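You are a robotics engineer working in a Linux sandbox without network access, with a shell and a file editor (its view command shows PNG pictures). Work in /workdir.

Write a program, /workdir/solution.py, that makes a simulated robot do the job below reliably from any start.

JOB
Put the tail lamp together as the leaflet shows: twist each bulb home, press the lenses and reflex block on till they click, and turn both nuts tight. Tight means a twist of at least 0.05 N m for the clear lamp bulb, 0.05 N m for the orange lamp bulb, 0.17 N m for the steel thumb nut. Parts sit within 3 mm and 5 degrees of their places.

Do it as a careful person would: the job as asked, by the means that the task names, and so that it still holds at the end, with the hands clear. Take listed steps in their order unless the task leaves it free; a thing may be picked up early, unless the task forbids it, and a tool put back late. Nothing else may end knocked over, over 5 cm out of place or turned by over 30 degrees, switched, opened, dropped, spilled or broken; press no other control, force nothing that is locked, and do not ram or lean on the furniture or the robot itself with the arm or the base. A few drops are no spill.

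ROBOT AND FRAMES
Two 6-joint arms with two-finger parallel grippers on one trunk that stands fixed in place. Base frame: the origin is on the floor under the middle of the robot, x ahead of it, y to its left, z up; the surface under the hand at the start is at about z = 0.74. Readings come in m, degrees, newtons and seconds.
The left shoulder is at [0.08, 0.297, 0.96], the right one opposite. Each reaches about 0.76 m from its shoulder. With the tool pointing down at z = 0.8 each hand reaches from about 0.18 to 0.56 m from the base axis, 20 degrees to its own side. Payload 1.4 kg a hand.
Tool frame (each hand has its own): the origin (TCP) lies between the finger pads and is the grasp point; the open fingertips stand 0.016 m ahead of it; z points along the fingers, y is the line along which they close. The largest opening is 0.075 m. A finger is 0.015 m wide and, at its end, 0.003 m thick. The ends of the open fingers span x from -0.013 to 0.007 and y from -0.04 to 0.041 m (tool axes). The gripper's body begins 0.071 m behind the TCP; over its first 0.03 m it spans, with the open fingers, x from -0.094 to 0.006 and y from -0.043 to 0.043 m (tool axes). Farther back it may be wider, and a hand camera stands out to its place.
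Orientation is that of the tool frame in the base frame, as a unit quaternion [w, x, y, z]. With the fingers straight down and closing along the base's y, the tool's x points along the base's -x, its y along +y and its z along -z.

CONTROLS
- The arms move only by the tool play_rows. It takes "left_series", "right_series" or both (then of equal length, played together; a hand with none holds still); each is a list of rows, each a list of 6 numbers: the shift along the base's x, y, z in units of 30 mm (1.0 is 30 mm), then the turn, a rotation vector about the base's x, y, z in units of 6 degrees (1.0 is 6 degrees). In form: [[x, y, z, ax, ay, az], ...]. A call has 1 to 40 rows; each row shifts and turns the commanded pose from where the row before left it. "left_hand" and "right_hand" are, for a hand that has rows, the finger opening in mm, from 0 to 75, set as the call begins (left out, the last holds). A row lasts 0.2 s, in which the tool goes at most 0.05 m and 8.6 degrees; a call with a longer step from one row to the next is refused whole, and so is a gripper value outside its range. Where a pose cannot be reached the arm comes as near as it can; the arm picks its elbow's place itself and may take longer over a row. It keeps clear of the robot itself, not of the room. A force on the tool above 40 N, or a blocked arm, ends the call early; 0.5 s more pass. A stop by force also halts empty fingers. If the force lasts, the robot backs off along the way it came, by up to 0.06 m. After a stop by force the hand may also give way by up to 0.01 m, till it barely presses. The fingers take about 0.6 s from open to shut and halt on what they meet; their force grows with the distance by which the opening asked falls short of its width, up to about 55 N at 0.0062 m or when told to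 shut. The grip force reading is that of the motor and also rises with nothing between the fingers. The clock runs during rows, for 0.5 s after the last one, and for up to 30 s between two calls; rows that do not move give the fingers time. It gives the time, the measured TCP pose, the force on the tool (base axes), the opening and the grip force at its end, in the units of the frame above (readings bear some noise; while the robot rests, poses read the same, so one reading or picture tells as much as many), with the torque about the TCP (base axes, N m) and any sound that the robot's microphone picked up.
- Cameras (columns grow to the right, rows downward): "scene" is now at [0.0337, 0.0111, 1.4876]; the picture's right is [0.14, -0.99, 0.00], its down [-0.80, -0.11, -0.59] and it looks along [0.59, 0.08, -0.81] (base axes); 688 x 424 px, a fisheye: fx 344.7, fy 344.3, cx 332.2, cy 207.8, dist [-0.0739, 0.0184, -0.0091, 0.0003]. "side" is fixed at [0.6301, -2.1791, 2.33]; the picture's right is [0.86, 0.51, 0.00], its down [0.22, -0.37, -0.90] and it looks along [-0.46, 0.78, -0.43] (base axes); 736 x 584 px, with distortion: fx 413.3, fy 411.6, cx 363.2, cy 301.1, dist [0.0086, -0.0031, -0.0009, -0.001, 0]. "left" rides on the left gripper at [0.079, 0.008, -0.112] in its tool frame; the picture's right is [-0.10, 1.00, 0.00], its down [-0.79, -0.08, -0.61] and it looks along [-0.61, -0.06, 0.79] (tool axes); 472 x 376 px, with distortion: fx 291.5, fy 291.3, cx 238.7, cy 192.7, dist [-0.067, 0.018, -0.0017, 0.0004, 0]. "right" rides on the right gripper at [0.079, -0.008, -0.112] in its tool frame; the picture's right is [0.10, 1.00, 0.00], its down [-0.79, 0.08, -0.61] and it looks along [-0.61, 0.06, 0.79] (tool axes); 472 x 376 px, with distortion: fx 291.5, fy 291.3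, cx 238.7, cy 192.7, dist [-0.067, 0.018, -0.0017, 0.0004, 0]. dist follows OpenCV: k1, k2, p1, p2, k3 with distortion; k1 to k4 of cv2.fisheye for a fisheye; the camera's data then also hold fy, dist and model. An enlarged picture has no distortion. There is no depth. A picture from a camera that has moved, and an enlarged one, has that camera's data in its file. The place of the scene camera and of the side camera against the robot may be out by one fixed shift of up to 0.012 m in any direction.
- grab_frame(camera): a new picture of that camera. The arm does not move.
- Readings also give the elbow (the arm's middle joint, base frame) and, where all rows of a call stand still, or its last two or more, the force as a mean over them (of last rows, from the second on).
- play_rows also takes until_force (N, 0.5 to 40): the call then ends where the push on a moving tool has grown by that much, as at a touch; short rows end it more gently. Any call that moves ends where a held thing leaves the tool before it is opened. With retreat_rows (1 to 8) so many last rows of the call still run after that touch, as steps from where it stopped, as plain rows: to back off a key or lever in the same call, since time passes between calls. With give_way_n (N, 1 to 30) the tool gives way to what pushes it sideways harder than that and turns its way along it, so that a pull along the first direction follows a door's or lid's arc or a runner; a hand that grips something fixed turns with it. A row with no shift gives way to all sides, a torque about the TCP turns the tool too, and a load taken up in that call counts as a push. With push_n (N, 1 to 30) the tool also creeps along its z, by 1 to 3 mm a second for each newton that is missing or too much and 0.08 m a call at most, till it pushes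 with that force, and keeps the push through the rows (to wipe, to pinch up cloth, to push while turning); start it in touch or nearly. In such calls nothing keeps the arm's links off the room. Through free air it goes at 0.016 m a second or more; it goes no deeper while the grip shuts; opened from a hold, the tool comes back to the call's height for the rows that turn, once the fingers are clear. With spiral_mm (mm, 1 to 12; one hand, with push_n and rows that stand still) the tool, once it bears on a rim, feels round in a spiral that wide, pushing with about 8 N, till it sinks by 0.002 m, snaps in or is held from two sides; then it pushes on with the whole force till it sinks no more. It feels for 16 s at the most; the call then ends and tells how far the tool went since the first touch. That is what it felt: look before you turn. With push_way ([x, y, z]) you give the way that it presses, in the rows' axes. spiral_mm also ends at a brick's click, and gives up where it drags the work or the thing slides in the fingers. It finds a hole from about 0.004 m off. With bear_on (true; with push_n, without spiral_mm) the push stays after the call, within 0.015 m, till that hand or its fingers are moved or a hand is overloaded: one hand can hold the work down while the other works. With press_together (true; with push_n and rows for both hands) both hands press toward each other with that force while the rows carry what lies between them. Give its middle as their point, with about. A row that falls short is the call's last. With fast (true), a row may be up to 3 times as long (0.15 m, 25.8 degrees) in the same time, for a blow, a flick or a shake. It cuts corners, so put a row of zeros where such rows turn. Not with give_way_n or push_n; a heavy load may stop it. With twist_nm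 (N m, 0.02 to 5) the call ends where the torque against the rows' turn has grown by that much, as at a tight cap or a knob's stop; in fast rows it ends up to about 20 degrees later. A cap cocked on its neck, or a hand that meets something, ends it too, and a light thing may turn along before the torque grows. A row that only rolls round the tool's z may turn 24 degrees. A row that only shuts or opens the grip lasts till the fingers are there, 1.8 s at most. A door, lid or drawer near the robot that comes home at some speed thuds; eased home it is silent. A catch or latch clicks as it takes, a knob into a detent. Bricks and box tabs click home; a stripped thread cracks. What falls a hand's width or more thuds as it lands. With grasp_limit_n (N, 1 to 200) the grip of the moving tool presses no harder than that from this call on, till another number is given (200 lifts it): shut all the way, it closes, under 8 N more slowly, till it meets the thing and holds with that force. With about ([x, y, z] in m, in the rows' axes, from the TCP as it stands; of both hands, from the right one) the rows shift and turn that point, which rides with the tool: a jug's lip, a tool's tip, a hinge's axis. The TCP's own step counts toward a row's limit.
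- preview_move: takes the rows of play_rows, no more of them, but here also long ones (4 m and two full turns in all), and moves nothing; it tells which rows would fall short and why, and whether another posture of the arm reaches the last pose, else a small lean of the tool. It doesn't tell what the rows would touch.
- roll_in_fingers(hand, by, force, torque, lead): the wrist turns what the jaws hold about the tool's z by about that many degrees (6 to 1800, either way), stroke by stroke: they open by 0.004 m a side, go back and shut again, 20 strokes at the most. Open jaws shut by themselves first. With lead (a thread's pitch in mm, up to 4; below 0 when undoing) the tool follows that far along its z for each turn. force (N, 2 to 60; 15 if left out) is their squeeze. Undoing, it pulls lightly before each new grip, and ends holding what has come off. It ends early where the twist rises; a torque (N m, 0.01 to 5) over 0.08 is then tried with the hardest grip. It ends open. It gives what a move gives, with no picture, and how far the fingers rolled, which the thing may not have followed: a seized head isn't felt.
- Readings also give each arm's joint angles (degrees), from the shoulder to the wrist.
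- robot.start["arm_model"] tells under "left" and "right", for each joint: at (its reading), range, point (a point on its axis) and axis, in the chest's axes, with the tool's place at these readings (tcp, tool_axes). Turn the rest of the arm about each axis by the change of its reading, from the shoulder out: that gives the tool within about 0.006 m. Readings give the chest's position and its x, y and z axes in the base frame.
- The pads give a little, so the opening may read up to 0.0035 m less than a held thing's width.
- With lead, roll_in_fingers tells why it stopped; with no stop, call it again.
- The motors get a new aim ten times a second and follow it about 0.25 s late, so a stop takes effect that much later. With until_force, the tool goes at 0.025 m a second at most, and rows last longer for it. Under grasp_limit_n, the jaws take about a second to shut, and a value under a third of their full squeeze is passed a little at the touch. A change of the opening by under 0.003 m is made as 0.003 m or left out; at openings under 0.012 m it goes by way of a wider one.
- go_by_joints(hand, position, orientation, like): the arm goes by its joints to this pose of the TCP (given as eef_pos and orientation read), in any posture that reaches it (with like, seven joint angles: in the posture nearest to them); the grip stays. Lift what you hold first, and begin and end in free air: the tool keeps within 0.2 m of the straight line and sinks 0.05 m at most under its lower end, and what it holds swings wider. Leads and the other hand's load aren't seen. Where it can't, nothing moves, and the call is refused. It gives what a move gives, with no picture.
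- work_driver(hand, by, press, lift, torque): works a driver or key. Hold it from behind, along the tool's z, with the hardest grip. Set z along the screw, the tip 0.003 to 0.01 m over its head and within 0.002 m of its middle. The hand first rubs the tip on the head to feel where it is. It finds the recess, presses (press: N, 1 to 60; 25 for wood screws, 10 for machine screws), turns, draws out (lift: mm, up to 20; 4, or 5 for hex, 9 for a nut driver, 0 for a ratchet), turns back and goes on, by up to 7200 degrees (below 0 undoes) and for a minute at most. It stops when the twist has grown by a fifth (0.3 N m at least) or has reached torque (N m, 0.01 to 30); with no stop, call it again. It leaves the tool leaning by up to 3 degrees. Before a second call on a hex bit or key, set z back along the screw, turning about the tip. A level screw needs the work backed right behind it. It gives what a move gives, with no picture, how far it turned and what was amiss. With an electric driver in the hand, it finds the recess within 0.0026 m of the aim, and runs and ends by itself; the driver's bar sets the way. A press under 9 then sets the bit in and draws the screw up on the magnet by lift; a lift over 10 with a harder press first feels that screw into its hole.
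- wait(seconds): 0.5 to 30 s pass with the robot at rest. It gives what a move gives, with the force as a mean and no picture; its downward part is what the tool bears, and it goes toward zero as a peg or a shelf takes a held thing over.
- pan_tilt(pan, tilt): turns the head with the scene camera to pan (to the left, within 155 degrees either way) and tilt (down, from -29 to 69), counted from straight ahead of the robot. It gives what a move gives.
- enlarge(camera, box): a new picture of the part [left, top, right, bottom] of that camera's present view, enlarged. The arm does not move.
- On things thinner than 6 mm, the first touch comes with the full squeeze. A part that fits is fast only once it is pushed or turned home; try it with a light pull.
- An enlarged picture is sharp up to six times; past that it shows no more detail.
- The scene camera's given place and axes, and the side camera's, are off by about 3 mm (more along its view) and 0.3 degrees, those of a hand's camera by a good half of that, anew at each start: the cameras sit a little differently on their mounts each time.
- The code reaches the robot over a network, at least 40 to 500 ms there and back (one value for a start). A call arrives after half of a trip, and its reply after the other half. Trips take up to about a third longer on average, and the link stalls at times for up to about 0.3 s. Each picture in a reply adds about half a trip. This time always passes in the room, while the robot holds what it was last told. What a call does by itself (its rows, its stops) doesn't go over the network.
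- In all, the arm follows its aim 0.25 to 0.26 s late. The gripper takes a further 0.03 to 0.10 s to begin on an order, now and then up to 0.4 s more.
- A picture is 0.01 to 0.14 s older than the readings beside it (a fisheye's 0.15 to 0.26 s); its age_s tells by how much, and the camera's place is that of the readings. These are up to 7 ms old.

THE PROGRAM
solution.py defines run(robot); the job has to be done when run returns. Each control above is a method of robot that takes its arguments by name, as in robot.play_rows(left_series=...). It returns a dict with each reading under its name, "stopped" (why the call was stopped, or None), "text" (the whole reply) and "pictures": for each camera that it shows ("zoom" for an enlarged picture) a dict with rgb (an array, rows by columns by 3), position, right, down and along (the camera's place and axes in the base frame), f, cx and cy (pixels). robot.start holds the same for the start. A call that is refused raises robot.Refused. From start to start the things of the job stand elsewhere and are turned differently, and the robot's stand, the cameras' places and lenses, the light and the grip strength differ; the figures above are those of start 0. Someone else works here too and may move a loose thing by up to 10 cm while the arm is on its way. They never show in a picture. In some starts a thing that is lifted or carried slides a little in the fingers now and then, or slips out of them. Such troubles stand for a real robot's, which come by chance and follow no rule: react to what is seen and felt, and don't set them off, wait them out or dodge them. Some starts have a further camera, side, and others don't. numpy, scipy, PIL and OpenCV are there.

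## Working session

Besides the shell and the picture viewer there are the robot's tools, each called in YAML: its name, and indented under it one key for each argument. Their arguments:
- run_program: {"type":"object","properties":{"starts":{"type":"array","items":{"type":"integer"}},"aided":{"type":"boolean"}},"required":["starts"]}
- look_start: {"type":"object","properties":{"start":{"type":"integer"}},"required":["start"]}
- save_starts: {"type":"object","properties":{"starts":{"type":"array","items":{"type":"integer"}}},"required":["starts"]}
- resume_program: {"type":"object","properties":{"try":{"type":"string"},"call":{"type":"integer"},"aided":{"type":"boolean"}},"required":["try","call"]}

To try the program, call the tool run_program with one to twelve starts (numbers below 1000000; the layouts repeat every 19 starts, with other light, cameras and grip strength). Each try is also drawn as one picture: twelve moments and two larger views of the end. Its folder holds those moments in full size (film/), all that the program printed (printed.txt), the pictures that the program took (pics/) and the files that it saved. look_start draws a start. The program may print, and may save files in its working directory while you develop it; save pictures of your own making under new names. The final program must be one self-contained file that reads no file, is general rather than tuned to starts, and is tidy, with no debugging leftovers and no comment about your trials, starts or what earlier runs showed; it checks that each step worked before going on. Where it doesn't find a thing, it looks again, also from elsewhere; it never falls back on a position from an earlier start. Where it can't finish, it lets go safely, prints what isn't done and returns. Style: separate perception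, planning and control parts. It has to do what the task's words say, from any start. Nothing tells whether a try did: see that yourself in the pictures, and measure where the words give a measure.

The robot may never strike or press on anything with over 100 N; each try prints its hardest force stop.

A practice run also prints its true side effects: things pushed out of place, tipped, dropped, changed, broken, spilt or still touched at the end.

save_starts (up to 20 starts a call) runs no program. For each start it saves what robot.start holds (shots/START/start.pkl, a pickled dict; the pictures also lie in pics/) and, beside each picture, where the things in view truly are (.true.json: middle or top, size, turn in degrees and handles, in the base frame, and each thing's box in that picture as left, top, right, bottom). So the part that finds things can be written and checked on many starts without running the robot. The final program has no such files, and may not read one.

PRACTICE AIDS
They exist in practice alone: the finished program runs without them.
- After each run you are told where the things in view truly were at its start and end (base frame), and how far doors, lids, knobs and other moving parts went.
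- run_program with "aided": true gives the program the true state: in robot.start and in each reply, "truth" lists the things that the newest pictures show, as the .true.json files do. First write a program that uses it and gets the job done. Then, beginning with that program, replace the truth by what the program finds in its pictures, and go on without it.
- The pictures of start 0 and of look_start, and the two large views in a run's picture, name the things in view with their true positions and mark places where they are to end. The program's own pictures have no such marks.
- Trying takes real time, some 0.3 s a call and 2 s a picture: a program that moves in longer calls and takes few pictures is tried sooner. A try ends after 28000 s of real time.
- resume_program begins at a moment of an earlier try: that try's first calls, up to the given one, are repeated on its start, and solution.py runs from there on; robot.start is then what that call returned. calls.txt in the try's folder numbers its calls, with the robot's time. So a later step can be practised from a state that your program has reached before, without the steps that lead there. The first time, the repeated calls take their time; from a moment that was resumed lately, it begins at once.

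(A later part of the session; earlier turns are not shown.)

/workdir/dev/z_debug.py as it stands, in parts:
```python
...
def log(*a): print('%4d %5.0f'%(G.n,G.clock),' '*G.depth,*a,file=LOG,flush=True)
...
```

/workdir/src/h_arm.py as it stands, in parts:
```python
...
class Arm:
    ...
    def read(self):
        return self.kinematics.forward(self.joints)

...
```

```bash
cd /workdir && W=170 dev/lg 047:198 618 720 'PICK|INSERT|MOUTH|STIR|inspect|MISHAP|close_in|PUT|stir' ; echo; W=170 dev/lg 047:203 950 1060 'PICK|INSERT|MOUTH|STIR|inspect|MISHAP|PUT|FORGET|!!|take_stock'
```

```text
623 close_in -> [-0.2 0.2 -1.3] [0.2 0. 0.1]
626 inspect lens x1 sup 0.80 [-0.3 0.1 0.1] [-0. -0.2 0.] op 57.4 T[423.9 54.2 48.] tilt 1 est[424.1 50.2 47.4] 
626 PUT_DOWN right
636 PICK left red lens [479.3 -298.7 768.9] lean 65 > 65 STOP lens cost 12.0 q [-54.8 78.2 45.4 -8.2 -4.5 1.]
643 close_in -> [0. -1.7 26.5] [-0.1 0.1 -0.3]
649 close_in -> [-1.8 0.7 -2.5] [0.3 0.2 -0.4]
652 inspect lens x1 sup 0.91 [-0.4 0.4 -1.3] [0.1 -1. 0.1] op 57.4 T[229.7 -67.2 48.] tilt 0 est[227.1 -67.1 48.8] 
652 INSERT left STOP lens
655 inspect lens x1 sup 0.91 [-0.2 0.1 0.1] [0.2 -0.3 -0.2] op 57.4 T[-113. -4.9 94.] tilt 2 est[-113. -4.4 93.3] 
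657 close_in -> [3.7 2.3 86.8] [-0.4 -1.2 0.]
657 _PASS_MOUTH left
663 close_in -> [0.3 0.4 3.2] [0.2 -0.1 0.2]
666 inspect lens x1 sup 0.91 [0. 0. -0.2] [0.1 -0.2 -0.1] op 57.4 T[-110.4 -0.6 64.] tilt 1 est[-111.6 -0.3 64.8] 
666 _PASS_MOUTH left
668 close_in -> [-0.7 0.1 4.4] [-0. -0.2 -0.1]
671 inspect lens x1 sup 0.88 [-0.1 -0. 0.] [0. -0.1 -0.] op 57.4 T[-109.5 0.5 45.] tilt 1 est[-112.6 0.9 46.2] 
671 _STIR left
675 inspect lens x1 sup 0.86 [0. 0. -0.2] [0. -0.3 -0.] op 57.4 T[-111.6 0.3 43.] tilt 2 est[-113.8 -1. 43.6] 
685 close_in -> [-0.4 0.5 -0.4] [-0.1 -0.4 0.6]
688 inspect lens x1 sup 0.90 [-0.1 -0.1 0.] [-0. -0.1 0.] op 57.4 T[-109.7 0.5 45.] tilt 2 est[-112.6 -0.3 45.7] 
688 _STIR left
692 inspect lens x1 sup 0.90 [-0. -0. 0.2] [-0. 0.4 0.] op 57.4 T[-110.6 -1.5 43.] tilt 3 est[-113.3 -1.2 43.7] 
702 close_in -> [0.6 1.1 0.7] [0.5 0.4 0.5]
705 inspect lens x1 sup 0.93 [0.1 -0. -0.1] [-0. 0. 0.] op 57.4 T[-108.9 0.7 46.] tilt 2 est[-111.1 0.8 46.6] 
705 _STIR left
709 inspect lens x1 sup 0.88 [-0. 0. -0.1] [0. -0. -0.] op 57.4 T[-111.2 0.5 43.] tilt 2 est[-113.3 -0.8 43.7] 
711 close_in -> [-0.3 -0.8 6.6] [0.4 -0.4 -0.2]
714 inspect lens x1 sup 0.94 [1.8 -0.1 1.1] [-0. -0.1 0.1] op 57.4 T[-111.2 0.5 43.] tilt 2 est[-113.5 -0.5 41.6] 

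953 !! stopped in row 20 (right hand): the torque grew by the amount asked; t []
962 !! stopped in row 3 (right hand): the torque grew by the amount asked; th []
974 take_stock calls 2 missing [] head [32.9 0.3 1479.8] real 1871 cpu 171
974 PICK left grey nut [570.7 13.5 748.] lean 35 > 35 left nut cost 6.0 q [-29.5 61.5 67.3 16.7 -2.7 2.8]
984 inspect nut x6 sup 0.28 [0. 0. 0.] [0. 0. 0.] op 10.3 T far FAIL
984 MISHAP the nut does not sit in the fingers as it should
985 !! stopped in row 1 (left hand): the held thing left the tool; the comman []
985 MISHAP the nut slipped out of the fingers
999 FORGET grey nut [570.8 13. 748.]
999 take_stock calls 10 missing [] head [32.9 0.3 1479.8] real 1899 cpu 174
999 PICK left grey nut [567.1 -5.9 748.] lean 35 > 35 left nut cost 6.1 q [-33.4 63.9 62.1 20.5 8.7 -13.9]
1001 MISHAP the nut lies otherwise than it seemed to
1006 take_stock calls 2 missing [] head [32.9 0.3 1479.8] real 1914 cpu 176
1006 PICK right grey nut [567.8 -5.3 750.3] lean 35 > 5 [320. -372.] cost 25.7 q [32.4 61.5 67.2 19.6 -13.9 21.5]
1024 inspect nut x2 sup 0.83 [2.4 0.2 -1.1] [-0.8 0.7 -2.] op 15.8 T far 
1024 PUT_DOWN right
1034 take_stock calls 2 missing [] head [32.9 0.3 1479.8] real 2025 cpu 225
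1034 PICK right grey nut [316.3 -381.2 750.2] lean -35 > 45 [358.8 -499.3] cost 16.0 q [-47.8 40.7 123.4 33.1 30.7 59.8]
1036 MISHAP the nut lies otherwise than it seemed to
1041 take_stock calls 2 missing [] head [32.9 0.3 1479.8] real 2086 cpu 264
1041 PICK right grey nut [323.2 -383.8 750.3] lean -35 > 45 [358.8 -499.3] cost 15.9 q [-42.1 49. 106.1 50.3 25.1 43.1]
1057 inspect nut x2 sup 0.88 [-2.1 0.1 3.6] [-0.2 0.5 0.] op 19.3 T far 
1057 PUT_DOWN right
```

```bash
cd /workdir && cat src/g_plan.py
```

```text
# =============================================================================
# Planning: grasps, the way of a part to its seat, and the arm's paths
# =============================================================================

WIDEST = 0.075
GAPS = ((15 * MM, 0.0), (8 * MM, 0.8))      # how much wider than a part the fingers open, and the cost of that
SNUG_GAPS = ((5 * MM, 1.6), (3.2 * MM, 3.2))  # enough for letting go
HOP_COST, BLIND_COST = 3.0, 5.0
DROOP = 0.08        # how far a carried part may hang below its path, in parts of its radius
# Where to leave a toppled nut on its way: a hand can turn it by 80 degrees, and it falls the rest.
RIGHTING_LIES = [(tilt, range(0, 360, 30)) for tilt in (10, 90, 100)]
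PLATE_SHIFTS = ((20 * MM, 0), (37 * MM, 0), (110 * MM, 22), (220 * MM, 26))      # to put it nearer, and the cost


@dataclass(eq=False)
class Grasp:
    """A way to hold a part: the tool's poses in the part's frame, all alike by the part's symmetry."""
    tools: np.ndarray
    width: float
    cost: float = 0.0
    seats: bool = True      # whether the part can be seated while so held


def leaning(point, bearing, lean, pad=(0, 0, 0)):
    """The tool, leant from the vertical towards a bearing, with a spot of its pads at a point."""
    return pose(point, turn(EZ * bearing) @ turn(-EY * lean) @ DOWN) @ pose(np.negative(pad))


def fingertips_at(point, bearing, lean):
    """The tool with its lowest corner as high as a point and the end of its pads right above that."""
    lowest = max(9 * np.cos(lean) + x * np.sin(lean) for x in (-3, 7.5)) * MM
    return leaning(np.add(point, EZ * lowest), bearing, lean, PAD)


@functools.cache
def grasps_of(kind):
    def around(tool, cants=(0,)):
        return np.vstack([spins(kind) @ turned(tool, np.cross(tool[:3, 1], EZ) * cant * DEG) for cant in cants])

    leans = np.arange(-20, 51, 5) * DEG
    if kind == "bulb":
        lying, glass = inverse(resting(SHAPES[kind], turn(EY * BULB_TILT * DEG))), EZ * GLASS_MIDDLE * MM
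        across = [Grasp(around(leaning(glass, 0, lean, PAD)), 25 * MM, seats=abs(lean) < 1)
                  for lean in np.r_[-130:-50:10, -50:51:5, 60:131:10] * DEG]
        askew = [Grasp(around(pose(glass, lying[:3, :3]) @ leaning(0, bearing * DEG, lean, PAD)), 25 * MM, 3.0, False)
                 for bearing in (-20, 20, -160, 160) for lean in leans[::2]]
        endwise = [Grasp(around(lying @ fingertips_at(EZ * (TABLE + 3 * MM), bearing * DEG, lean)), 48 * MM, 1.5, False)
                   for bearing in (-90, 90) for lean in leans[::2]]
        return across + askew + endwise
    if kind == "reflector":
        return [Grasp(around(leaning(EZ * 18 * MM, 0, lean, PAD)), 49.5 * MM) for lean in np.arange(-35, 51, 5) * DEG]
    if kind == "nut":
        lying = inverse(resting(SHAPES[kind], turn(EY * np.pi / 2)))
        righting = [Grasp(around(leaning(EZ * height * MM, 0, lean * DEG, PAD + EZ * 4 * MM)), 21 * MM, cost, False)
                    for height, cost, some in ((10.5, 3.0, range(-135, 136, 10)), (6.0, 4.0, (-135, 145)))
                    for lean in some]
        endwise = [Grasp(around(lying @ fingertips_at(EZ * (TABLE + 2 * MM), bearing * DEG, lean)), 16 * MM, 3.0, False)
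                   for bearing in (-90, 90) for lean in leans[1::2]]
        return [Grasp(around(fingertips_at(EZ * 3 * MM, 0, lean)), 21 * MM) for lean in leans] + righting + endwise
    if kind == "lens":
        return [Grasp(around(fingertips_at(np.array([-back, 0, height]) * MM, 0, lean)), 57.6 * MM, cost, not back)
                for back, height, cost in ((0, 36, 0.0), (0, 45, 0.5), (0, 51.5, 4.0), (18, 44, 1.0), (24, 48, 3.0))
                for lean in np.r_[-20:66:5, 68] * DEG]
    if kind == "block":
        return [Grasp(around(fingertips_at(EZ * 11 * MM, bearing * DEG, lean), (0, -4, 4)), width * MM)
                for bearing, width in ((0, 57.6), (90, 23.6)) for lean in leans]
    if kind == "plate":
        return [Grasp(around(fingertips_at(np.array([BAYS[2], 0, 21]) * MM, bearing * DEG, lean)), 20.2 * MM)
                for bearing in range(0, 360, 15) for lean in leans]
    return [Grasp(around(fingertips_at(np.array([x, -side * back, 2]) * MM, side * 90 * DEG, lean)),
                  width * MM, back / 25, seats=x > 150)
            for x, width in ((161.3, 42.9), (-162.3, 40.9)) for side in (-1, 1) for back in (0, 18) for lean in leans]


def reach_cost(arm, tools, least_room=1 * DEG):
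    """How awkward each pose is for an arm that comes down to it from above; infinite out of reach."""
    raised = tools.copy()
    raised[..., 2, 3] += 0.07
    joints, room = arm.solve(tools)
    room = np.minimum(room, arm.solve(raised)[1])
    slant = np.arccos(np.clip(-tools[..., 2, 2], -1, 1))
    cost = (3 * np.exp(-np.maximum(room, 0) / (4 * DEG)) + (slant / (45 * DEG)) ** 2
            + 0.3 * (joints[..., 5] / (90 * DEG)) ** 2)
    return np.where(room > least_room, cost, np.inf)


def lies_free(bench, terrain, thing, places, level=-1):
    """For each of some poses, whether a part so placed is on the table and keeps a level of margin to all else."""
    places, edges = np.reshape(places, (-1, 4, 4)), ConvexHull(bench.table).equations
    skin = np.vstack(skin_of(thing.shape, 14))
    points = (skin @ places[:, :3, :3].transpose(0, 2, 1) + places[:, None, :3, 3]) * [1, 1, 0] + EZ * (TABLE + MM / 2)
    free = ((terrain.headroom(points, level) > 0) & (points[..., 0] > CHEST_FRONT)).all(1)
    free[free] = (points[free][..., :2] @ edges[:, :2].T + edges[:, 2] < -0.03).all((1, 2))
    return free


def free_places(bench, thing):
    """Poses on bare table in which a part could be put down on its way."""
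    terrain, places = Terrain(bench, [thing]), []
    spots = list(itertools.product(np.arange(0.24, 0.68, 0.04), np.arange(-0.7, 0.7, 0.04), [0]))
    for tilt, headings in RIGHTING_LIES if thing.kind == "nut" and thing.frame[2, 2] < 0.9 else LIES[thing.kind][:1]:
        for rotation in turns_of(tilt, sorted({angle // 15 * 15 for angle in headings})):
            frames = np.tile(resting(thing.shape, rotation), (len(spots), 1, 1))
            frames[:, :3, 3] += spots
            places += list(frames[lies_free(bench, terrain, thing, frames)])
    return places


@dataclass
class Hop:
    """One pick and one placement: into a seat, or (with no seat) onto the table."""
    cost: float
    thing: Thing
    arm: "Arm"
    grasp: Grasp
    take: np.ndarray        # the tool in the part's frame as it is picked up
    opening: float
    seat: Seat
    place: np.ndarray
    leave: np.ndarray       # the tool in the frame of the place


class Router:
    """Finds the cheapest chain of hops that brings a part into one of some seats, or to one of some places.

    A stop is a place of the part, a hold is an arm with a grasp. Room for the hand is looked
    at only for the stops that a cheapest chain would use."""

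    def __init__(self, bench, arms, thing, shunned, seats=(), places=(), ignored=()):
        self.thing, self.terrain = thing, Terrain(bench, [thing, *ignored])
        self.holds = [(arm, grasp) for arm in arms for grasp in grasps_of(thing.kind)]
        stops = [(seat, bench.place_of(seat)) for seat in seats]
        stops += [(None, place) for place in itertools.compress(places, lies_free(bench, self.terrain, thing, places))]
        self.goals = list(range(1, len(stops) + 1))
        stops += [(seat, bench.place_of(seat)) for seat in bench.free_holes() if thing.kind == "bulb"]
        stops += [(None, place) for place in free_places(bench, thing)]
        self.seats = [None] + [seat for seat, _ in stops]
        self.places = np.array([thing.frame] + [place for _, place in stops])
        self.costs = np.stack([self._reach(arm, grasp) for arm, grasp in self.holds], axis=1)
        self.costs[np.outer(list(map(bool, self.seats)), [not grasp.seats for _, grasp in self.holds])] = np.inf
        self.shunned, self.details = shunned, {}

    def _reach(self, arm, grasp):
        rows = np.einsum("pi,tij->ptj", self.places[:, 2, :3], grasp.tools[:, :3, :3])
        stops, ways = np.nonzero((np.abs(rows[..., 1]) < 0.2) & (rows[..., 2] < -0.35))
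        costs = np.full(rows.shape[:2], np.inf)
        tools = self.places[stops] @ grasp.tools[ways]
        costs[stops, ways] = np.where(clears_table(tools, grasp.width, arm.mirror), reach_cost(arm, tools), np.inf)
        return costs.min(1) + grasp.cost

    def _examine(self, stop):
        """Replaces the hopeful costs at a stop by the true ones."""
        self.details[stop] = {}
        for index in np.flatnonzero(np.isfinite(self.costs[stop])):
            arm, grasp = self.holds[index]
            tools = self.places[stop] @ grasp.tools
            reach = (reach_cost(arm, tools) + grasp.cost + 8 * np.abs(tools[:, 2, 1])
                     + self.terrain.blindness(tools) * (BLIND_COST if self.seats[stop] else 1.0))
            for tool in self.shunned:
                reach += 2 * (np.abs(tools - tool).max((1, 2)) < 0.25)
            ways = np.flatnonzero(np.isfinite(reach) & (np.abs(tools[:, 2, 1]) < 0.2))
            options = [(np.inf, 0, 0)]
            seated = stop in self.goals and bool(self.seats[stop])
            tools[:, 2, 3] += 2 * MM * seated
            for gap, price in SNUG_GAPS if seated else GAPS:
                opening = min(grasp.width + gap, WIDEST)
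                costs = reach[ways] + price + self.terrain.crowding(tools[ways], opening, arm.mirror)
                options += zip(costs, ways, itertools.repeat(opening))
            self.costs[stop, index], *self.details[stop][index] = min(options)

    def _cheapest_chain(self):
        """Cost, stops and first hold of the cheapest chain by the costs known so far."""
        remaining = np.full(len(self.places), np.inf)
        remaining[self.goals] = 0
        for _ in range(4):
            leaving = self.costs + remaining[:, None]
            taking = self.costs + leaving.min(0) + HOP_COST
            remaining = np.minimum(remaining, taking.min(1))
        stops = [0]
        while stops[-1] not in self.goals and np.isfinite(remaining[0]):
            stops.append(leaving[:, taking[stops[-1]].argmin()].argmin())
        return remaining[0], stops, taking[0].argmin()

    def first_hop(self, limit=np.inf):
        """The first hop of the cheapest chain, or None if none costs less than the limit."""
        while True:
            cost, self.chain, index = self._cheapest_chain()
            if cost >= limit:
                return None
            fresh = [stop for stop in self.chain if stop not in self.details]
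            if not fresh:
                break
            for stop in fresh:
                self._examine(stop)
        stop, (arm, grasp) = self.chain[1], self.holds[index]
        (take, opening), (leave, _) = self.details[0][index], self.details[stop][index]
        return Hop(cost, self.thing, arm, grasp, grasp.tools[take], opening,
                   self.seats[stop], self.places[stop], grasp.tools[leave])


class Planner:
    """Decides which thing to move next, and how."""

    def __init__(self, bench, arms):
        self.bench, self.arms = bench, arms
        self.shunned = []       # poses of the tool in which something went amiss

    def route(self, thing, limit=np.inf, **goals):
        return Router(self.bench, self.arms, thing, self.shunned, **goals).first_hop(limit)

    def next_move(self, seats):
        """A hop or a drag that leads towards filling one of these seats, or None."""
        wanted = {thing: [seat for seat in seats if (seat.kind, seat.colour) == (thing.kind, thing.colour)]
                  for thing in self.bench.parts}
        parts, move = [thing for thing in wanted if wanted[thing]], None
        for thing in parts:
            move = self.route(thing, move.cost if move else np.inf, seats=wanted[thing]) or move
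        for thing in parts:
            move = move or self._make_room(thing, seats=wanted[thing]) or plan_drag(self.bench, self.arms, thing)
        return move

    def _make_room(self, thing, **goals):
        """A hop that takes another loose part out of a thing's way."""
        others = [other for other in self.bench.parts if other is not thing and other.kind != "rim"]
        hop = self.route(thing, ignored=others, **goals)
        if hop is None:
            return None
        hand = hand_skin(hop.opening, hop.arm.mirror)[0]
        needed = np.vstack([carry(thing.frame @ hop.take, hand), carry(hop.place @ hop.leave, hand),
                            carry(hop.place, np.vstack(skin_of(thing.shape, 14)))])

        def gap(other):
            return np.linalg.norm(needed - other.middle, axis=1).min() - other.shape.radius

        for other in sorted((other for other in others if gap(other) < 10 * MM), key=gap):
            places = [place for place in free_places(self.bench, other) if gap(other.at(place)) > 45 * MM]
            if clearing := self.route(other, places=places):
                return clearing
        return None

    def _late_holds(self):
        """For each seat of the later steps: the tool's poses on the plate that clear the earlier parts, with costs."""
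        model, holds = Bench(), []
        model.things = [self.bench.plate]
        for seat in model.seats:
            if seat.kind not in ("reflector", "bulb"):
                terrain, place = Terrain(model), model.place_of(seat, seat.levels.release + 2 * MM)
                grasps = [grasp for grasp in grasps_of(seat.kind) if grasp.seats]
                tools = np.vstack([inverse(model.plate.frame) @ place @ grasp.tools for grasp in grasps])
                costs = np.hstack([grasp.cost + terrain.crowding(place @ grasp.tools, grasp.width + 4 * MM, 1)
                                   for grasp in grasps])
                holds.append((tools[np.isfinite(costs)], costs[np.isfinite(costs)]))
            model.things.append(Thing(seat.kind, SHAPES[seat.kind], model.place_of(seat, seat.levels.home)))
        return holds

    def _awkwardness(self, plates):
        """For each pose of the plate, how hard the arms find it to reach the seats of the later steps."""
        return sum(np.min([reach_cost(arm, plates[:, None] @ tools) + costs for arm in self.arms], (0, 2), initial=40)
                   for tools, costs in self._late_holds)

    def _plate_places(self):
        """The best poses for the plate close to where it was found."""
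        bench, plate = self.bench, self.bench.plate
        steps = list(itertools.product(PLATE_SHIFTS, range(0, 360, 15), (0, -4, 4, -10, 10, -16, 16)))
        places = np.array([plate.frame] + [shifted(turned(plate.frame, EZ * angle * DEG), turn(EZ * way * DEG) @ EX * length)
                                           for (length, _), way, angle in steps])
        small = [thing for thing in bench.things if thing.kind not in ("rack", "rim")]
        free = np.r_[True, lies_free(bench, Terrain(bench, small), PLATE_ROOM, places[1:], 3)]
        costs = self._awkwardness(places[free]) + np.array([0] + [step[0][1] for step in steps])[free]
        return places[free][costs < costs.min() + 1]

    def prepare(self):
        """A hop that leads towards having the bare plate a little nearer, if its seats are out of easy reach."""
        plate = self.bench.plate
        if self.bench.fitted:
            return None
        now, *better = self._awkwardness(np.array([plate.frame, *self._plate_places]))
        if now < min(better) + 8 and lies_free(self.bench, Terrain(self.bench, [plate]), plate, plate.frame, 0)[0]:
            return None
        return self.route(plate, places=self._plate_places) or self._make_room(plate, places=self._plate_places)


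@dataclass
class Drag:
    """A pull with one tip of the open fingers, hooked over a part that is too far away to be gripped."""
    cost: float
    thing: Thing
    arm: "Arm"
    take: np.ndarray        # the tool in the part's frame
    spot: np.ndarray
    pull: np.ndarray


def plan_drag(bench, arms, thing):
    """The best way to draw a part nearer. The hand is canted for it, as it reaches farthest so."""
    terrain, drags = Terrain(bench, [thing]), []
    postures = np.array(list(itertools.product((0, -8, 8), range(54, 73, 2), (-90, -70, -50, -40, 40, 50, 70, 90))))
    rolls = abs(thing.frame[2, 2]) < 0.5     # and would so get out from under the finger in a long pull
    spots = FINGERTIP - np.outer(np.sign(postures[:, 2]), EY) * (WIDEST / 2 + 2.5 * MM)
    for arm, body in itertools.product(arms, thing.shape.solids[-2 if thing.kind == "rim" else -1:]):
        middle = np.r_[carry(thing.frame, body.middle)[:2], thing.corners[:, 2].max()]
        way = (middle - arm.kinematics.root) * [1, 1, 0]
        if np.linalg.norm(way) < 0.6 or middle[1] * arm.mirror < -0.1:
            continue
        point = middle + unit(way) * (body.extent(unit(way) @ thing.frame[:3, :3]) + 3 * MM)
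        tools = np.array([leaning(point, np.arctan2(way[1], way[0]) + aside, lean)
                          @ pose(rotation=turn(EZ * roll)) @ pose(-spot)
                          for (aside, lean, roll), spot in zip(postures * DEG, spots)])
        slope = -tools[:, 2, 2] - FINGER_TAPER * np.abs(tools[:, 2, 1])
        for angle in (0, -25, 25):
            costs = reach_cost(arm, tools) - 60 * slope
            crowding = terrain.crowding(tools, WIDEST, arm.mirror)
            for length in np.array([8] if rolls else [15, 30, 45, 60]) * MM:
                pull = -turn(EZ * angle * DEG) @ unit(way) * length
                if not lies_free(bench, terrain, thing, shifted(thing.frame, pull), 1)[0]:
                    break
                crowding = np.maximum(crowding, terrain.crowding(pose(pull) @ tools, WIDEST, arm.mirror))
                best = (costs + crowding).argmin()
                drags.append(Drag(costs[best] + crowding[best] + 150 * pull @ unit(way), thing, arm,
                                  inverse(thing.frame) @ tools[best], spots[best], pull))
    return min((drag for drag in drags if np.isfinite(drag.cost)), key=lambda drag: drag.cost, default=None)


def plan_leave(bench, arm, places):
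    """How best to leave the held part at one of some places: the part's pose there and the opening, or None."""
    terrain, options = Terrain(bench, [arm.held]), []
    frames = (np.reshape(places, (-1, 1, 4, 4)) @ spins(arm.held.kind)).reshape(-1, 4, 4)
    tools = frames @ inverse(arm.grip)
    reach = (reach_cost(arm, tools, 0.0) + 8 * np.abs(tools[:, 2, 1]) + BLIND_COST * terrain.blindness(tools)
             + 5 * np.linalg.norm(tools[:, :3, 3] - arm.tool[:3, 3], axis=1))
    best = np.argsort(reach)[:min(np.isfinite(reach).sum(), 150)]
    if not len(best):
        return None
    tools[:, 2, 3] += 2 * MM
    for gap, price in GAPS + SNUG_GAPS:
        opening = min(arm.opening + gap, WIDEST)
        costs = reach[best] + price + np.minimum(terrain.crowding(tools[best], opening, arm.mirror), 20 + gap / MM)
        options.append((costs.min(), frames[best[costs.argmin()]], opening))
    return min(options, key=lambda option: option[0])[1:]


def plan_path(bench, arm, goal, opening):
    """Poses that lead the hand up, over everything and down to a goal, no higher and no more bowed than need be."""
    terrain, start = Terrain(bench, [arm.held]), arm.tool
    skin, clearance = laden_skin(arm, opening), 6 * MM + (DROOP * arm.held.shape.radius if arm.held else 0)
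    for bow, height in itertools.product((0, 0.05, 0.1), min(start[2, 3], goal[2, 3]) + np.arange(0, 0.2, 0.012)):
        first, last = (arm.nearest_joints(shifted(end, EZ * max(height - end[2, 3], 0))) for end in (start, goal))
        rows = int(np.linalg.norm((last - first) / (np.array([4, 4, 6, 8, 8, 8]) * DEG))) + 1
        tools = np.array([arm.forward(joints) for joints in np.linspace(first, last, 4 * rows + 1)])
        tools[:, 0, 3] -= bow * np.sin(np.linspace(0, np.pi, len(tools)))
        points = skin @ tools[:, :3, :3].transpose(0, 2, 1) + tools[:, None, :3, 3]
        free = (terrain.headroom(points, -1).min() > clearance and points[..., 2].min() > TABLE + 20 * MM
                and not depth_in_chest(points - CHEST_MARGIN).any())
        if free and (not bow or arm.solve(tools)[1].min() > 0):
            return [*straight(start, tools[0], 15 * MM), *tools[::4], *straight(tools[-1], goal, 12 * MM)]
    return None


@dataclass
class Stroke:
    """A clockwise turn of the hand about an upright axis, from one bearing to a lower one."""
    cost: float
    arm: "Arm"
    opening: float
    lean: float
    start: float
    end: float


def twisting_tool(thing, bearing, lean):
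    if thing.kind == "bulb":
        return leaning(thing.position + EZ * GLASS_MIDDLE * MM, bearing, lean, PAD)
    return fingertips_at(thing.position + EZ * 3 * MM, bearing, lean)


def plan_stroke(bench, arms, seat, opening, wanted):
    """The best stroke for twisting the part in a seat home; it need not be longer than wanted."""
    terrain, step = Terrain(bench, [seat.thing]), 4 * DEG
    thing = seat.thing.at(bench.place_of(seat, seat.levels.home))
    bearings, strokes = np.arange(-np.pi, np.pi, step), []
    for arm, lean in itertools.product(arms, np.arange(0, 46, 5) * DEG):
        tools = np.array([twisting_tool(thing, bearing, lean) for bearing in bearings])
        reach = reach_cost(arm, tools)
        tools[:, 2, 3] += 3 * MM
        costs = reach + terrain.crowding(tools, opening, arm.mirror)
        for index in np.flatnonzero(np.isfinite(costs)):        # a detour would drag the lamp along
            costs[index] += arm.detour(shifted(tools[index], -EX * 10 * MM), opening) / MM
        for count in range(6, int(wanted / step) + 2):
            worst = ndimage.maximum_filter1d(costs, count, mode="constant", cval=np.inf, origin=-(count // 2))
            first = worst.argmin()
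            cost = worst[first] + 3 * wanted / ((count - 1) * step) + abs(lean - 14 * DEG)
            strokes.append(Stroke(cost, arm, opening, lean, bearings[first] + (count - 1) * step, bearings[first]))
    return min((stroke for stroke in strokes if np.isfinite(stroke.cost)), key=lambda s: s.cost, default=None)


def plan_press(bench, arms, thing, point):
    """The arm and pose for pressing down on a point of a part with shut fingers."""
    terrain, options = Terrain(bench, [thing]), []
    tools = np.array([leaning(point, bearing * DEG, lean * DEG, FINGERTIP)
                      for bearing in range(-120, 121, 10) for lean in range(5, 46, 5)])
    for arm in arms:
        lever = np.linalg.norm((tools[:, :3, :3] @ [0.044, 0, 0.25])[:, :2], axis=1)
        costs = reach_cost(arm, tools) + terrain.crowding(tools, 0.0, arm.mirror) + 20 * lever
        options.append((costs.min(), arm, tools[costs.argmin()]))
    cost, arm, tool = min(options, key=lambda option: option[0])
    return (arm, tool) if np.isfinite(cost) else None
```

```bash
cd /workdir && cat > /tmp/s.py <<'E'
import glob,re,collections,numpy as np
rows=collections.defaultdict(list); picks=[]
for d in sorted(glob.glob('runs/04[5-7]_*')):
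    L=open(d+'/log.txt').read().splitlines(); cur=None; inpick=False; last=None
    for l in L:
        m=re.search(r'PICK (\w+) (\w+) (\w+) .* lean (-?\d+) > (-?\d+) (.*?) cost',l)
        if m: cur=dict(d=d[5:],n=l.split()[0],col=m[2],kind=m[3],lean=int(m[5]),q=l.split('q ')[-1],insp=0,stir=0,mouth=0); inpick=True; continue
        if not cur: continue
        if 'close_in ->' in l and inpick: last=[float(x) for x in re.search(r'\[(.*?)\]',l)[1].split()]
        if 'inspect' in l and inpick:
            inpick=False; picks.append((np.linalg.norm(last),last,cur['d'],cur['n'],cur['kind']))
        if 'INSERT' in l: cur['seat']=l.split('INSERT')[1]; rows[cur['kind']].append(cur)
        if '_PASS_MOUTH' in l: cur['mouth']+=1
        if '_STIR' in l: cur['stir']+=1
for k,v in rows.items():
    by=collections.defaultdict(list)
    for c in v: by[c['lean']].append(c['stir'])
    print(k,' '.join('%d:%s'%(l,''.join(str(min(s,9)) for s in by[l])) for l in sorted(by)))
picks.sort(reverse=True); print(len(picks)); 
for p in picks[:12]: print(p)
E
python /tmp/s.py; cat src/f_bench.py
```

```text
reflector -35:1 -30:0 -20:3 0:0411100001121 5:0110 10:101 15:100011 20:1001000000100000011011 25:10100101111111111011110 30:1010111110011 35:00100011100010001 40:11110111010101 45:111
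bulb -50:111111 -45:0011100011111000 -40:01101100010100011111000101010111000101100110101011600111110111001 -35:1 -30:1 20:1 45:00100000001151010000100 50:0111
lens -20:00101 -15:0111 -10:211 -5:1 0:0001 5:1011100121 10:001102 15:11212 20:10000101010 25:11101011110000010 30:1110111101 35:01011111100 40:1110110111111111 45:101111 50:1 55:1 60:1 65:3
block 0:1 15:100 30:1 35:11111111101110101111111 45:0
rim 10:01 20:100 30:0010 35:11210010 40:22011101 45:12 50:2
nut -15:1 -10:010110011 -5:00010 0:0 10:000000 15:10 20:00011 25:010 30:0 35:31001000111 40:001111 45:000 50:110
592
(np.float64(18.443698110736904), [-13.3, -8.2, -9.8], '045_start162', '943', 'lens')
(np.float64(7.168681887209113), [6.7, -0.5, -2.5], '045_start154', '901', 'nut')
(np.float64(6.84178339323893), [6.4, -1.2, 2.1], '046_start163', '354', 'bulb')
(np.float64(5.915234568468101), [1.3, -0.9, 5.7], '046_start168', '361', 'bulb')
(np.float64(4.864154602806123), [-2.6, -0.3, -4.1], '047_start175', '554', 'lens')
(np.float64(4.075536774462966), [-1.9, -0.2, -3.6], '046_start166', '668', 'block')
(np.float64(3.844476557348217), [-1.0, 0.3, -3.7], '045_start156', '579', 'lens')
(np.float64(3.749666651850535), [-2.9, -0.6, -2.3], '047_start176', '1191', 'nut')
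(np.float64(3.744329045369811), [3.1, -0.0, 2.1], '047_start171', '104', 'reflector')
(np.float64(3.716180835212409), [-1.5, 0.0, -3.4], '046_start179', '639', 'block')
(np.float64(3.6510272527057364), [-1.2, -1.0, -3.3], '045_start157', '97', 'reflector')
(np.float64(3.591656999213594), [3.5, 0.1, 0.8], '045_start162', '248', 'reflector')
# =============================================================================
# Planning: what is where, and what goes where
# =============================================================================


@dataclass(frozen=True)
class Levels:
    """Heights of a part's foot on its way into a seat."""
    entry: float        # where it is lined up, above all that stands around
    mouths: tuple       # where it can catch
    release: float      # where the hand lets go
    rest: float         # where it then lies
    home: float         # where it is once it is fast

    @staticmethod
    def of(entry, mouths, release, rest, home):
        return Levels(entry * MM, tuple(mouth * MM for mouth in mouths), release * MM, rest * MM, home * MM)


LEVELS = {"reflector": Levels.of(56, [SOCKET_TOP + 1.5], REFLECTOR_FOOT + 0.8, REFLECTOR_FOOT, REFLECTOR_FOOT),
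          "bulb": Levels.of(56, [SOCKET_TOP], BULB_FOOT + 0.7, BULB_FOOT, BULB_FOOT - 2),
          "lens": Levels.of(80, [REFLECTOR_FOOT + 23, BOSS_TOP + 0.5], PLATE_TOP + 1.2, PLATE_TOP + 1.5, PLATE_TOP),
          "block": Levels.of(80, [BOSS_TOP + 0.5], PLATE_TOP + 1.2, PLATE_TOP + 1.5, PLATE_TOP),
          "rim": Levels.of(105, [PLATE_TOP + 58], PLATE_TOP + 29, PLATE_TOP, PLATE_TOP),
          "nut": Levels.of(60, [STUD_TOP + 0.3], STUD_TOP - 6, STUD_TOP - 6, PLATE_TOP + RIM_TOP + 0.5)}


@dataclass(eq=False)
class Seat:
    """A part's place on the plate or in the rack."""
    name: str
    kind: str
    colour: str
    x: float
    levels: Levels
    base: str = "plate"
    thing: Thing = None
    fast: bool = False
    clicked: bool = False
    failures: int = 0       # how often its part would not go home


def lamp_steps():
    """The leaflet's steps in their order; the seats of one step may be filled in any order."""
    def seats(kind, places):
        return [Seat(f"{name} {kind}", kind, colour, x * MM, LEVELS[kind]) for name, x, colour in places]

    def bays(*colours):
        return [place for place in zip(("STOP", "TURN", "BACK", "TAIL"), BAYS, colours) if place[2]]

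    return [seats("reflector", bays(*["grey"] * 4)),
            seats("bulb", bays(None, "orange", None, None)),
            seats("bulb", bays("clear", None, "clear", "clear")),
            seats("lens", bays(None, "orange", "clear", None)),     # inner ones first, for the fingers' sake
            seats("lens", bays("red", None, None, "red")),
            seats("block", [("reflex", BLOCK_BAY, "red")]),
            seats("rim", [("lamp", 0, "grey")]),
            seats("nut", zip(("left", "right"), STUDS, ["grey"] * 2))]


def rack_seats():
    levels = Levels.of(35, [RACK_TOP], *[RACK_FLOOR] * 3)
    return [Seat("rack's hole", "bulb", "any", x * MM, levels, "rack") for x in RACK_HOLES]


class Bench:
    """All that is known about the table and the things on it."""

    def __init__(self):
        self.things = []
        self.table = self.leaflet = None        # outlines on the table's plane
        self.hazards = []                       # spots around which something may stand unseen
        self.steps = lamp_steps()

    @property
    def seats(self):
        return [seat for step in self.steps for seat in step]

    def first(self, kind):
        return next((thing for thing in self.things if thing.kind == kind), None)

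    @property
    def plate(self):
        return self.first("plate")

    @property
    def fitted(self):
        return [seat.thing for seat in self.seats if seat.thing]

    @property
    def lamp(self):
        return [self.plate] + self.fitted if self.plate else []

    @property
    def loose(self):
        return [thing for thing in self.things if thing not in self.lamp]

    @property
    def parts(self):
        """The parts that are still to be fitted."""
        return [thing for thing in self.loose if thing.kind != "rack"]

    @property
    def groups(self):
        """The things, gathered into those that move together."""
        return [self.lamp] * bool(self.plate) + [[thing] for thing in self.loose]

    def whole(self, thing):
        """A thing with all that is fitted to it."""
        return self.lamp if thing is self.plate else [thing]

    def missing(self):
        wanted = list(INVENTORY)
        for thing in self.things:
            wanted.remove((thing.kind, thing.colour))
        return wanted

    def place_of(self, seat, height=None):
        """The pose of a part in a seat, by default at the height at which it is let go."""
        return self.first(seat.base).frame @ pose((seat.x, 0, seat.levels.release if height is None else height))

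    def free_holes(self):
        return [seat for seat in rack_seats() if self.first("rack")
                and all(np.linalg.norm(thing.position - self.place_of(seat)[:3, 3]) > 12 * MM for thing in self.things)]

    def unseat(self, thing):
        for seat in self.seats:
            if seat.thing is thing:
                seat.thing, seat.fast, seat.clicked, seat.failures = None, False, False, 0

    def forget(self, thing):
        self.unseat(thing)
        self.things.remove(thing)
        self.hazards.append(thing.middle)


class Terrain:
    """How high things stand on each square millimetre, drawn with several margins around them."""

    LOW, SIZE = np.array([-0.45, -1.0]), np.array([1550, 2000])
    MARGINS = (0, 2, 4, 7, 11)

    def __init__(self, bench, without=()):
        blocks = [] if bench.leaflet is None else [(240, bench.leaflet)]
        for thing in [*bench.things, *(HAZARD.at(pose((*spot[:2], TABLE))) for spot in bench.hazards)]:
            if thing not in without:
                bodies = [carry(thing.frame, solid.corners) for solid in thing.shape.solids]
                blocks += [((corners[:, 2].max() - TABLE) / MM, corners[:, :2]) for corners in bodies]
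        self.heights = np.zeros((len(self.MARGINS), *self.SIZE), np.uint8)
        for top, corners in sorted(blocks, key=lambda block: block[0]):
            outline = cv2.convexHull(np.round((corners - self.LOW)[:, ::-1] / MM * 16).astype(np.int32))
            for layer, margin in zip(self.heights, self.MARGINS):
                cv2.fillConvexPoly(layer, outline, round(top + margin), shift=4)
                if margin:
                    cv2.polylines(layer, [outline], True, round(top + margin), 2 * margin, shift=4)

    def headroom(self, points, levels):
        """How far each point lies above the things, with the margin of its level."""
        cells = np.clip(((points[..., :2] - self.LOW) / MM + 0.5).astype(np.int32), 0, self.SIZE - 1)
        return points[..., 2] - TABLE - self.heights[levels, cells[..., 0], cells[..., 1]] * MM

    def crowding(self, tools, opening, mirror):
        """For each pose of the hand: 0 where it has plenty of room, up to infinity where it touches."""
        skin, levels = hand_skin(opening, mirror)
        points = skin @ tools[:, :3, :3].transpose(0, 2, 1) + tools[:, None, :3, 3]
        free = clears_table(tools, opening, mirror) & (depth_in_chest(points) < 3 * MM)
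        cost = np.where(free, 200 * depth_in_chest(points - CHEST_MARGIN), np.inf)
        for extra, price in enumerate((np.inf, 1.5, 0.7)):
            cost[(self.headroom(points, levels + extra) < 0).any(1)] += price
        return cost

    def blindness(self, tools):
        """For each pose of the hand, how badly its camera sees the fingertips: hidden, level or from behind the chest."""
        sight = np.linspace([64, 0, -86], [21, 0, -14], 12) * MM @ tools[:, :3, :3].transpose(0, 2, 1)
        hidden = (self.headroom(sight + tools[:, None, :3, 3], 2) < 0).any(1)
        behind = ramp(sight[:, 0, 0] + tools[:, 0, 3], 0.19, 0.15)
        return np.maximum(hidden, 0.3 * ramp(sight[:, 0, 2], 25 * MM, 8 * MM)) + 4 * behind


@functools.cache
def skin_of(shape, *spacings):
    """Points on each solid of a shape; the last spacing holds for all further solids."""
    return [solid.surface(spacings[min(index, len(spacings) - 1)] * MM) for index, solid in enumerate(shape.solids)]


def hand_skin(opening, mirror):
    """Points on the hand in tool axes, and the level of margin that each needs."""
    groups = [(points + EY * side * opening / 2, int(index > 1)) for side in (-1, 1)
              for index, points in enumerate(skin_of(FINGERS[side], 4, 5, 9, 14))]
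    groups += [(points, 2) for points in skin_of(PALM, 22, 40) + skin_of(BOOMS[mirror], 12, 9)]
    return (np.vstack([points for points, _ in groups]),
            np.concatenate([np.full(len(points), level) for points, level in groups]))


def laden_skin(arm, opening):
    """Points on a hand and on what it holds, in tool axes."""
    load = [carry(arm.grip, points) for points in skin_of(arm.held.shape, 14)] if arm.held else []
    return np.vstack([hand_skin(opening, arm.mirror)[0], *load])


def depth_in_chest(points):
    """How far some points have to move forward to be clear of the shelf that bears the arms."""
    x, y, z = np.moveaxis(points, -1, 0)
    return np.clip(np.min([CHEST_FRONT - x, 0.45 - np.abs(y), 2 * (0.885 - z), 2 * (z - 0.78)], axis=0).max(-1), 0, 0.03)


def clears_table(tools, opening, mirror):
    """For each pose of the hand, whether all of it keeps its margin above the table."""
    skin, levels = hand_skin(opening, mirror)
    outer = ConvexHull(skin).vertices
    return (tools[:, 2, :3] @ skin[outer].T + tools[:, 2, 3:] > TABLE + (1 + 2.5 * levels[outer]) * MM).all(1)
```

```bash
cd /workdir && grep -l . runs/0{2,3,4}*/log.txt | wc -l; grep -H -B6 -E "slipped" runs/0{2,3,4}*/log.txt | grep -E "slipped|PICK|INSERT|PUT_DOWN|MOUTH" | sed -E 's/runs\///; s/\/log.txt//; s/ +/ /g' | cut -c1-120; cat src/c_parts.py | sed -n '95,160p'
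```

```text
96
026_start24- 155 216 INSERT left left nut
026_start24: 156 220 MISHAP the nut slipped out of the fingers
032_start77: 735 1311 MISHAP the nut slipped out of the fingers
037_start105- 76 166 PUT_DOWN right
037_start105: 77 168 MISHAP the plate slipped out of the fingers
047_start177- 677 1232 PUT_DOWN right
047_start177: 678 1236 MISHAP the rim slipped out of the fingers
047_start200: 888 1644 MISHAP the rim slipped out of the fingers
047_start203: 985 1582 MISHAP the nut slipped out of the fingers

def rack_shape():
    shape = Shape()
    shape.block(0, 85.0, 14.7, 0, RACK_TOP)
    for x in RACK_HOLES:
        shape.ring(x, 8.15, RACK_TOP, outward=-1.0, weight=1.5)
    shape.solids += [Solid(box_corners((85 * side, 95 * side), (-15, 15), (0, 4))) for side in (-1, 1)]
    return shape


def bare_shape(*bodies):
    shape = Shape()
    shape.solids += [Solid(corners) for corners in bodies]
    return shape


def finger_shape(side):
    """A finger in tool axes, with its pad at y = 0."""
    cuts = [(16, -4, 3), (6, -14, 5.5), (-9, -30, 9.5), (-37, -60, 18.5), (-57, -96, 25), (-71, -96, 25)]
    return bare_shape(*([corner for z, x, y in pair for corner in box_corners((x, 6.5), (0, side * y), (z,))]
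                        for pair in zip(cuts, cuts[1:])))


def open_fingers_shape():
    """The outline of the wide open fingers, as their own camera sees it."""
    shape = bare_shape(box_corners((-45, -44), (-60, 60), (-37, -36)))
    cuts = [(14, -5.6, 3.1), (8, -11.1, 4.2), (0, -17.7, 5.6), (-10, -23.7, 7.3), (-22, -31.5, 12.1), (-37, -42.1, 18.5)]
    for side, pair in itertools.product((-1, 1), zip(cuts, cuts[1:])):
        shape.line(*[(x, side * 37.5, z) for z, x, _ in pair], -side * EY, EZ, trim=0.5)
        shape.line(*[(6.5, side * (37.5 + y), z) for z, _, y in pair], EX, EZ, trim=0.5)
    return shape


def palm_shape():
    return bare_shape(box_corners((-98, 7), (-46, 46), (-95, -60)), round_corners([(31, -95), (36, -200)], -44))


def boom_shape(mirror):
    """The hand's camera on its boom."""
    camera = carry(pose((87, 8 * mirror, -122), turn(-EY * 37.5 * DEG)), box_corners(*[(-12, 12)] * 3))
    return bare_shape(box_corners((-20, 80), (8 * mirror - 7, 8 * mirror + 7), (-128, -116)), camera)


SHAPES = {"plate": plate_shape(), "rim": rim_shape(), "rack": rack_shape(), "reflector": reflector_shape(),
          "bulb": bulb_shape(), "nut": nut_shape(), "lens": box_shape(28.8, 28.8, 57.7),
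          "block": box_shape(11.8, 28.8, 26.0)}
SYMMETRY = {"plate": 1, "rim": 1, "block": 2, "lens": 4, "reflector": 36, "bulb": 36, "nut": 36}
FINGERS = {side: finger_shape(side) for side in (-1, 1)}
OPEN_FINGERS = open_fingers_shape()
PALM = palm_shape()
CHEST = Thing("chest", bare_shape(box_corners((-200, 170), (-430, 430), (0, 130))), pose(EZ * TABLE))
CHEST_FRONT, CHEST_MARGIN = 0.172, np.array([15, 0, 15]) * MM
HAZARD = Thing("hazard", bare_shape(round_corners([(140, 0), (140, 60)])), np.eye(4))
PLATE_ROOM = Thing("room", bare_shape(box_corners((-198, 198), (-54, 54), (0, 1))), np.eye(4))
BOOMS = {mirror: boom_shape(mirror) for mirror in (-1, 1)}


def resting(shape, rotation, place=(0, 0)):
    """The pose of a shape so turned that lies on the table with its middle over a place."""
    middle, lowest = rotation @ shape.middle, (shape.corners @ rotation[2]).min()
    return pose((place[0] - middle[0], place[1] - middle[1], TABLE - lowest), rotation)


def spins(kind):
    """The turns about its own axis that leave a part as it was."""
    return np.array([pose(rotation=turn(EZ * 2 * np.pi * step / SYMMETRY[kind])) for step in range(SYMMETRY[kind])])
```

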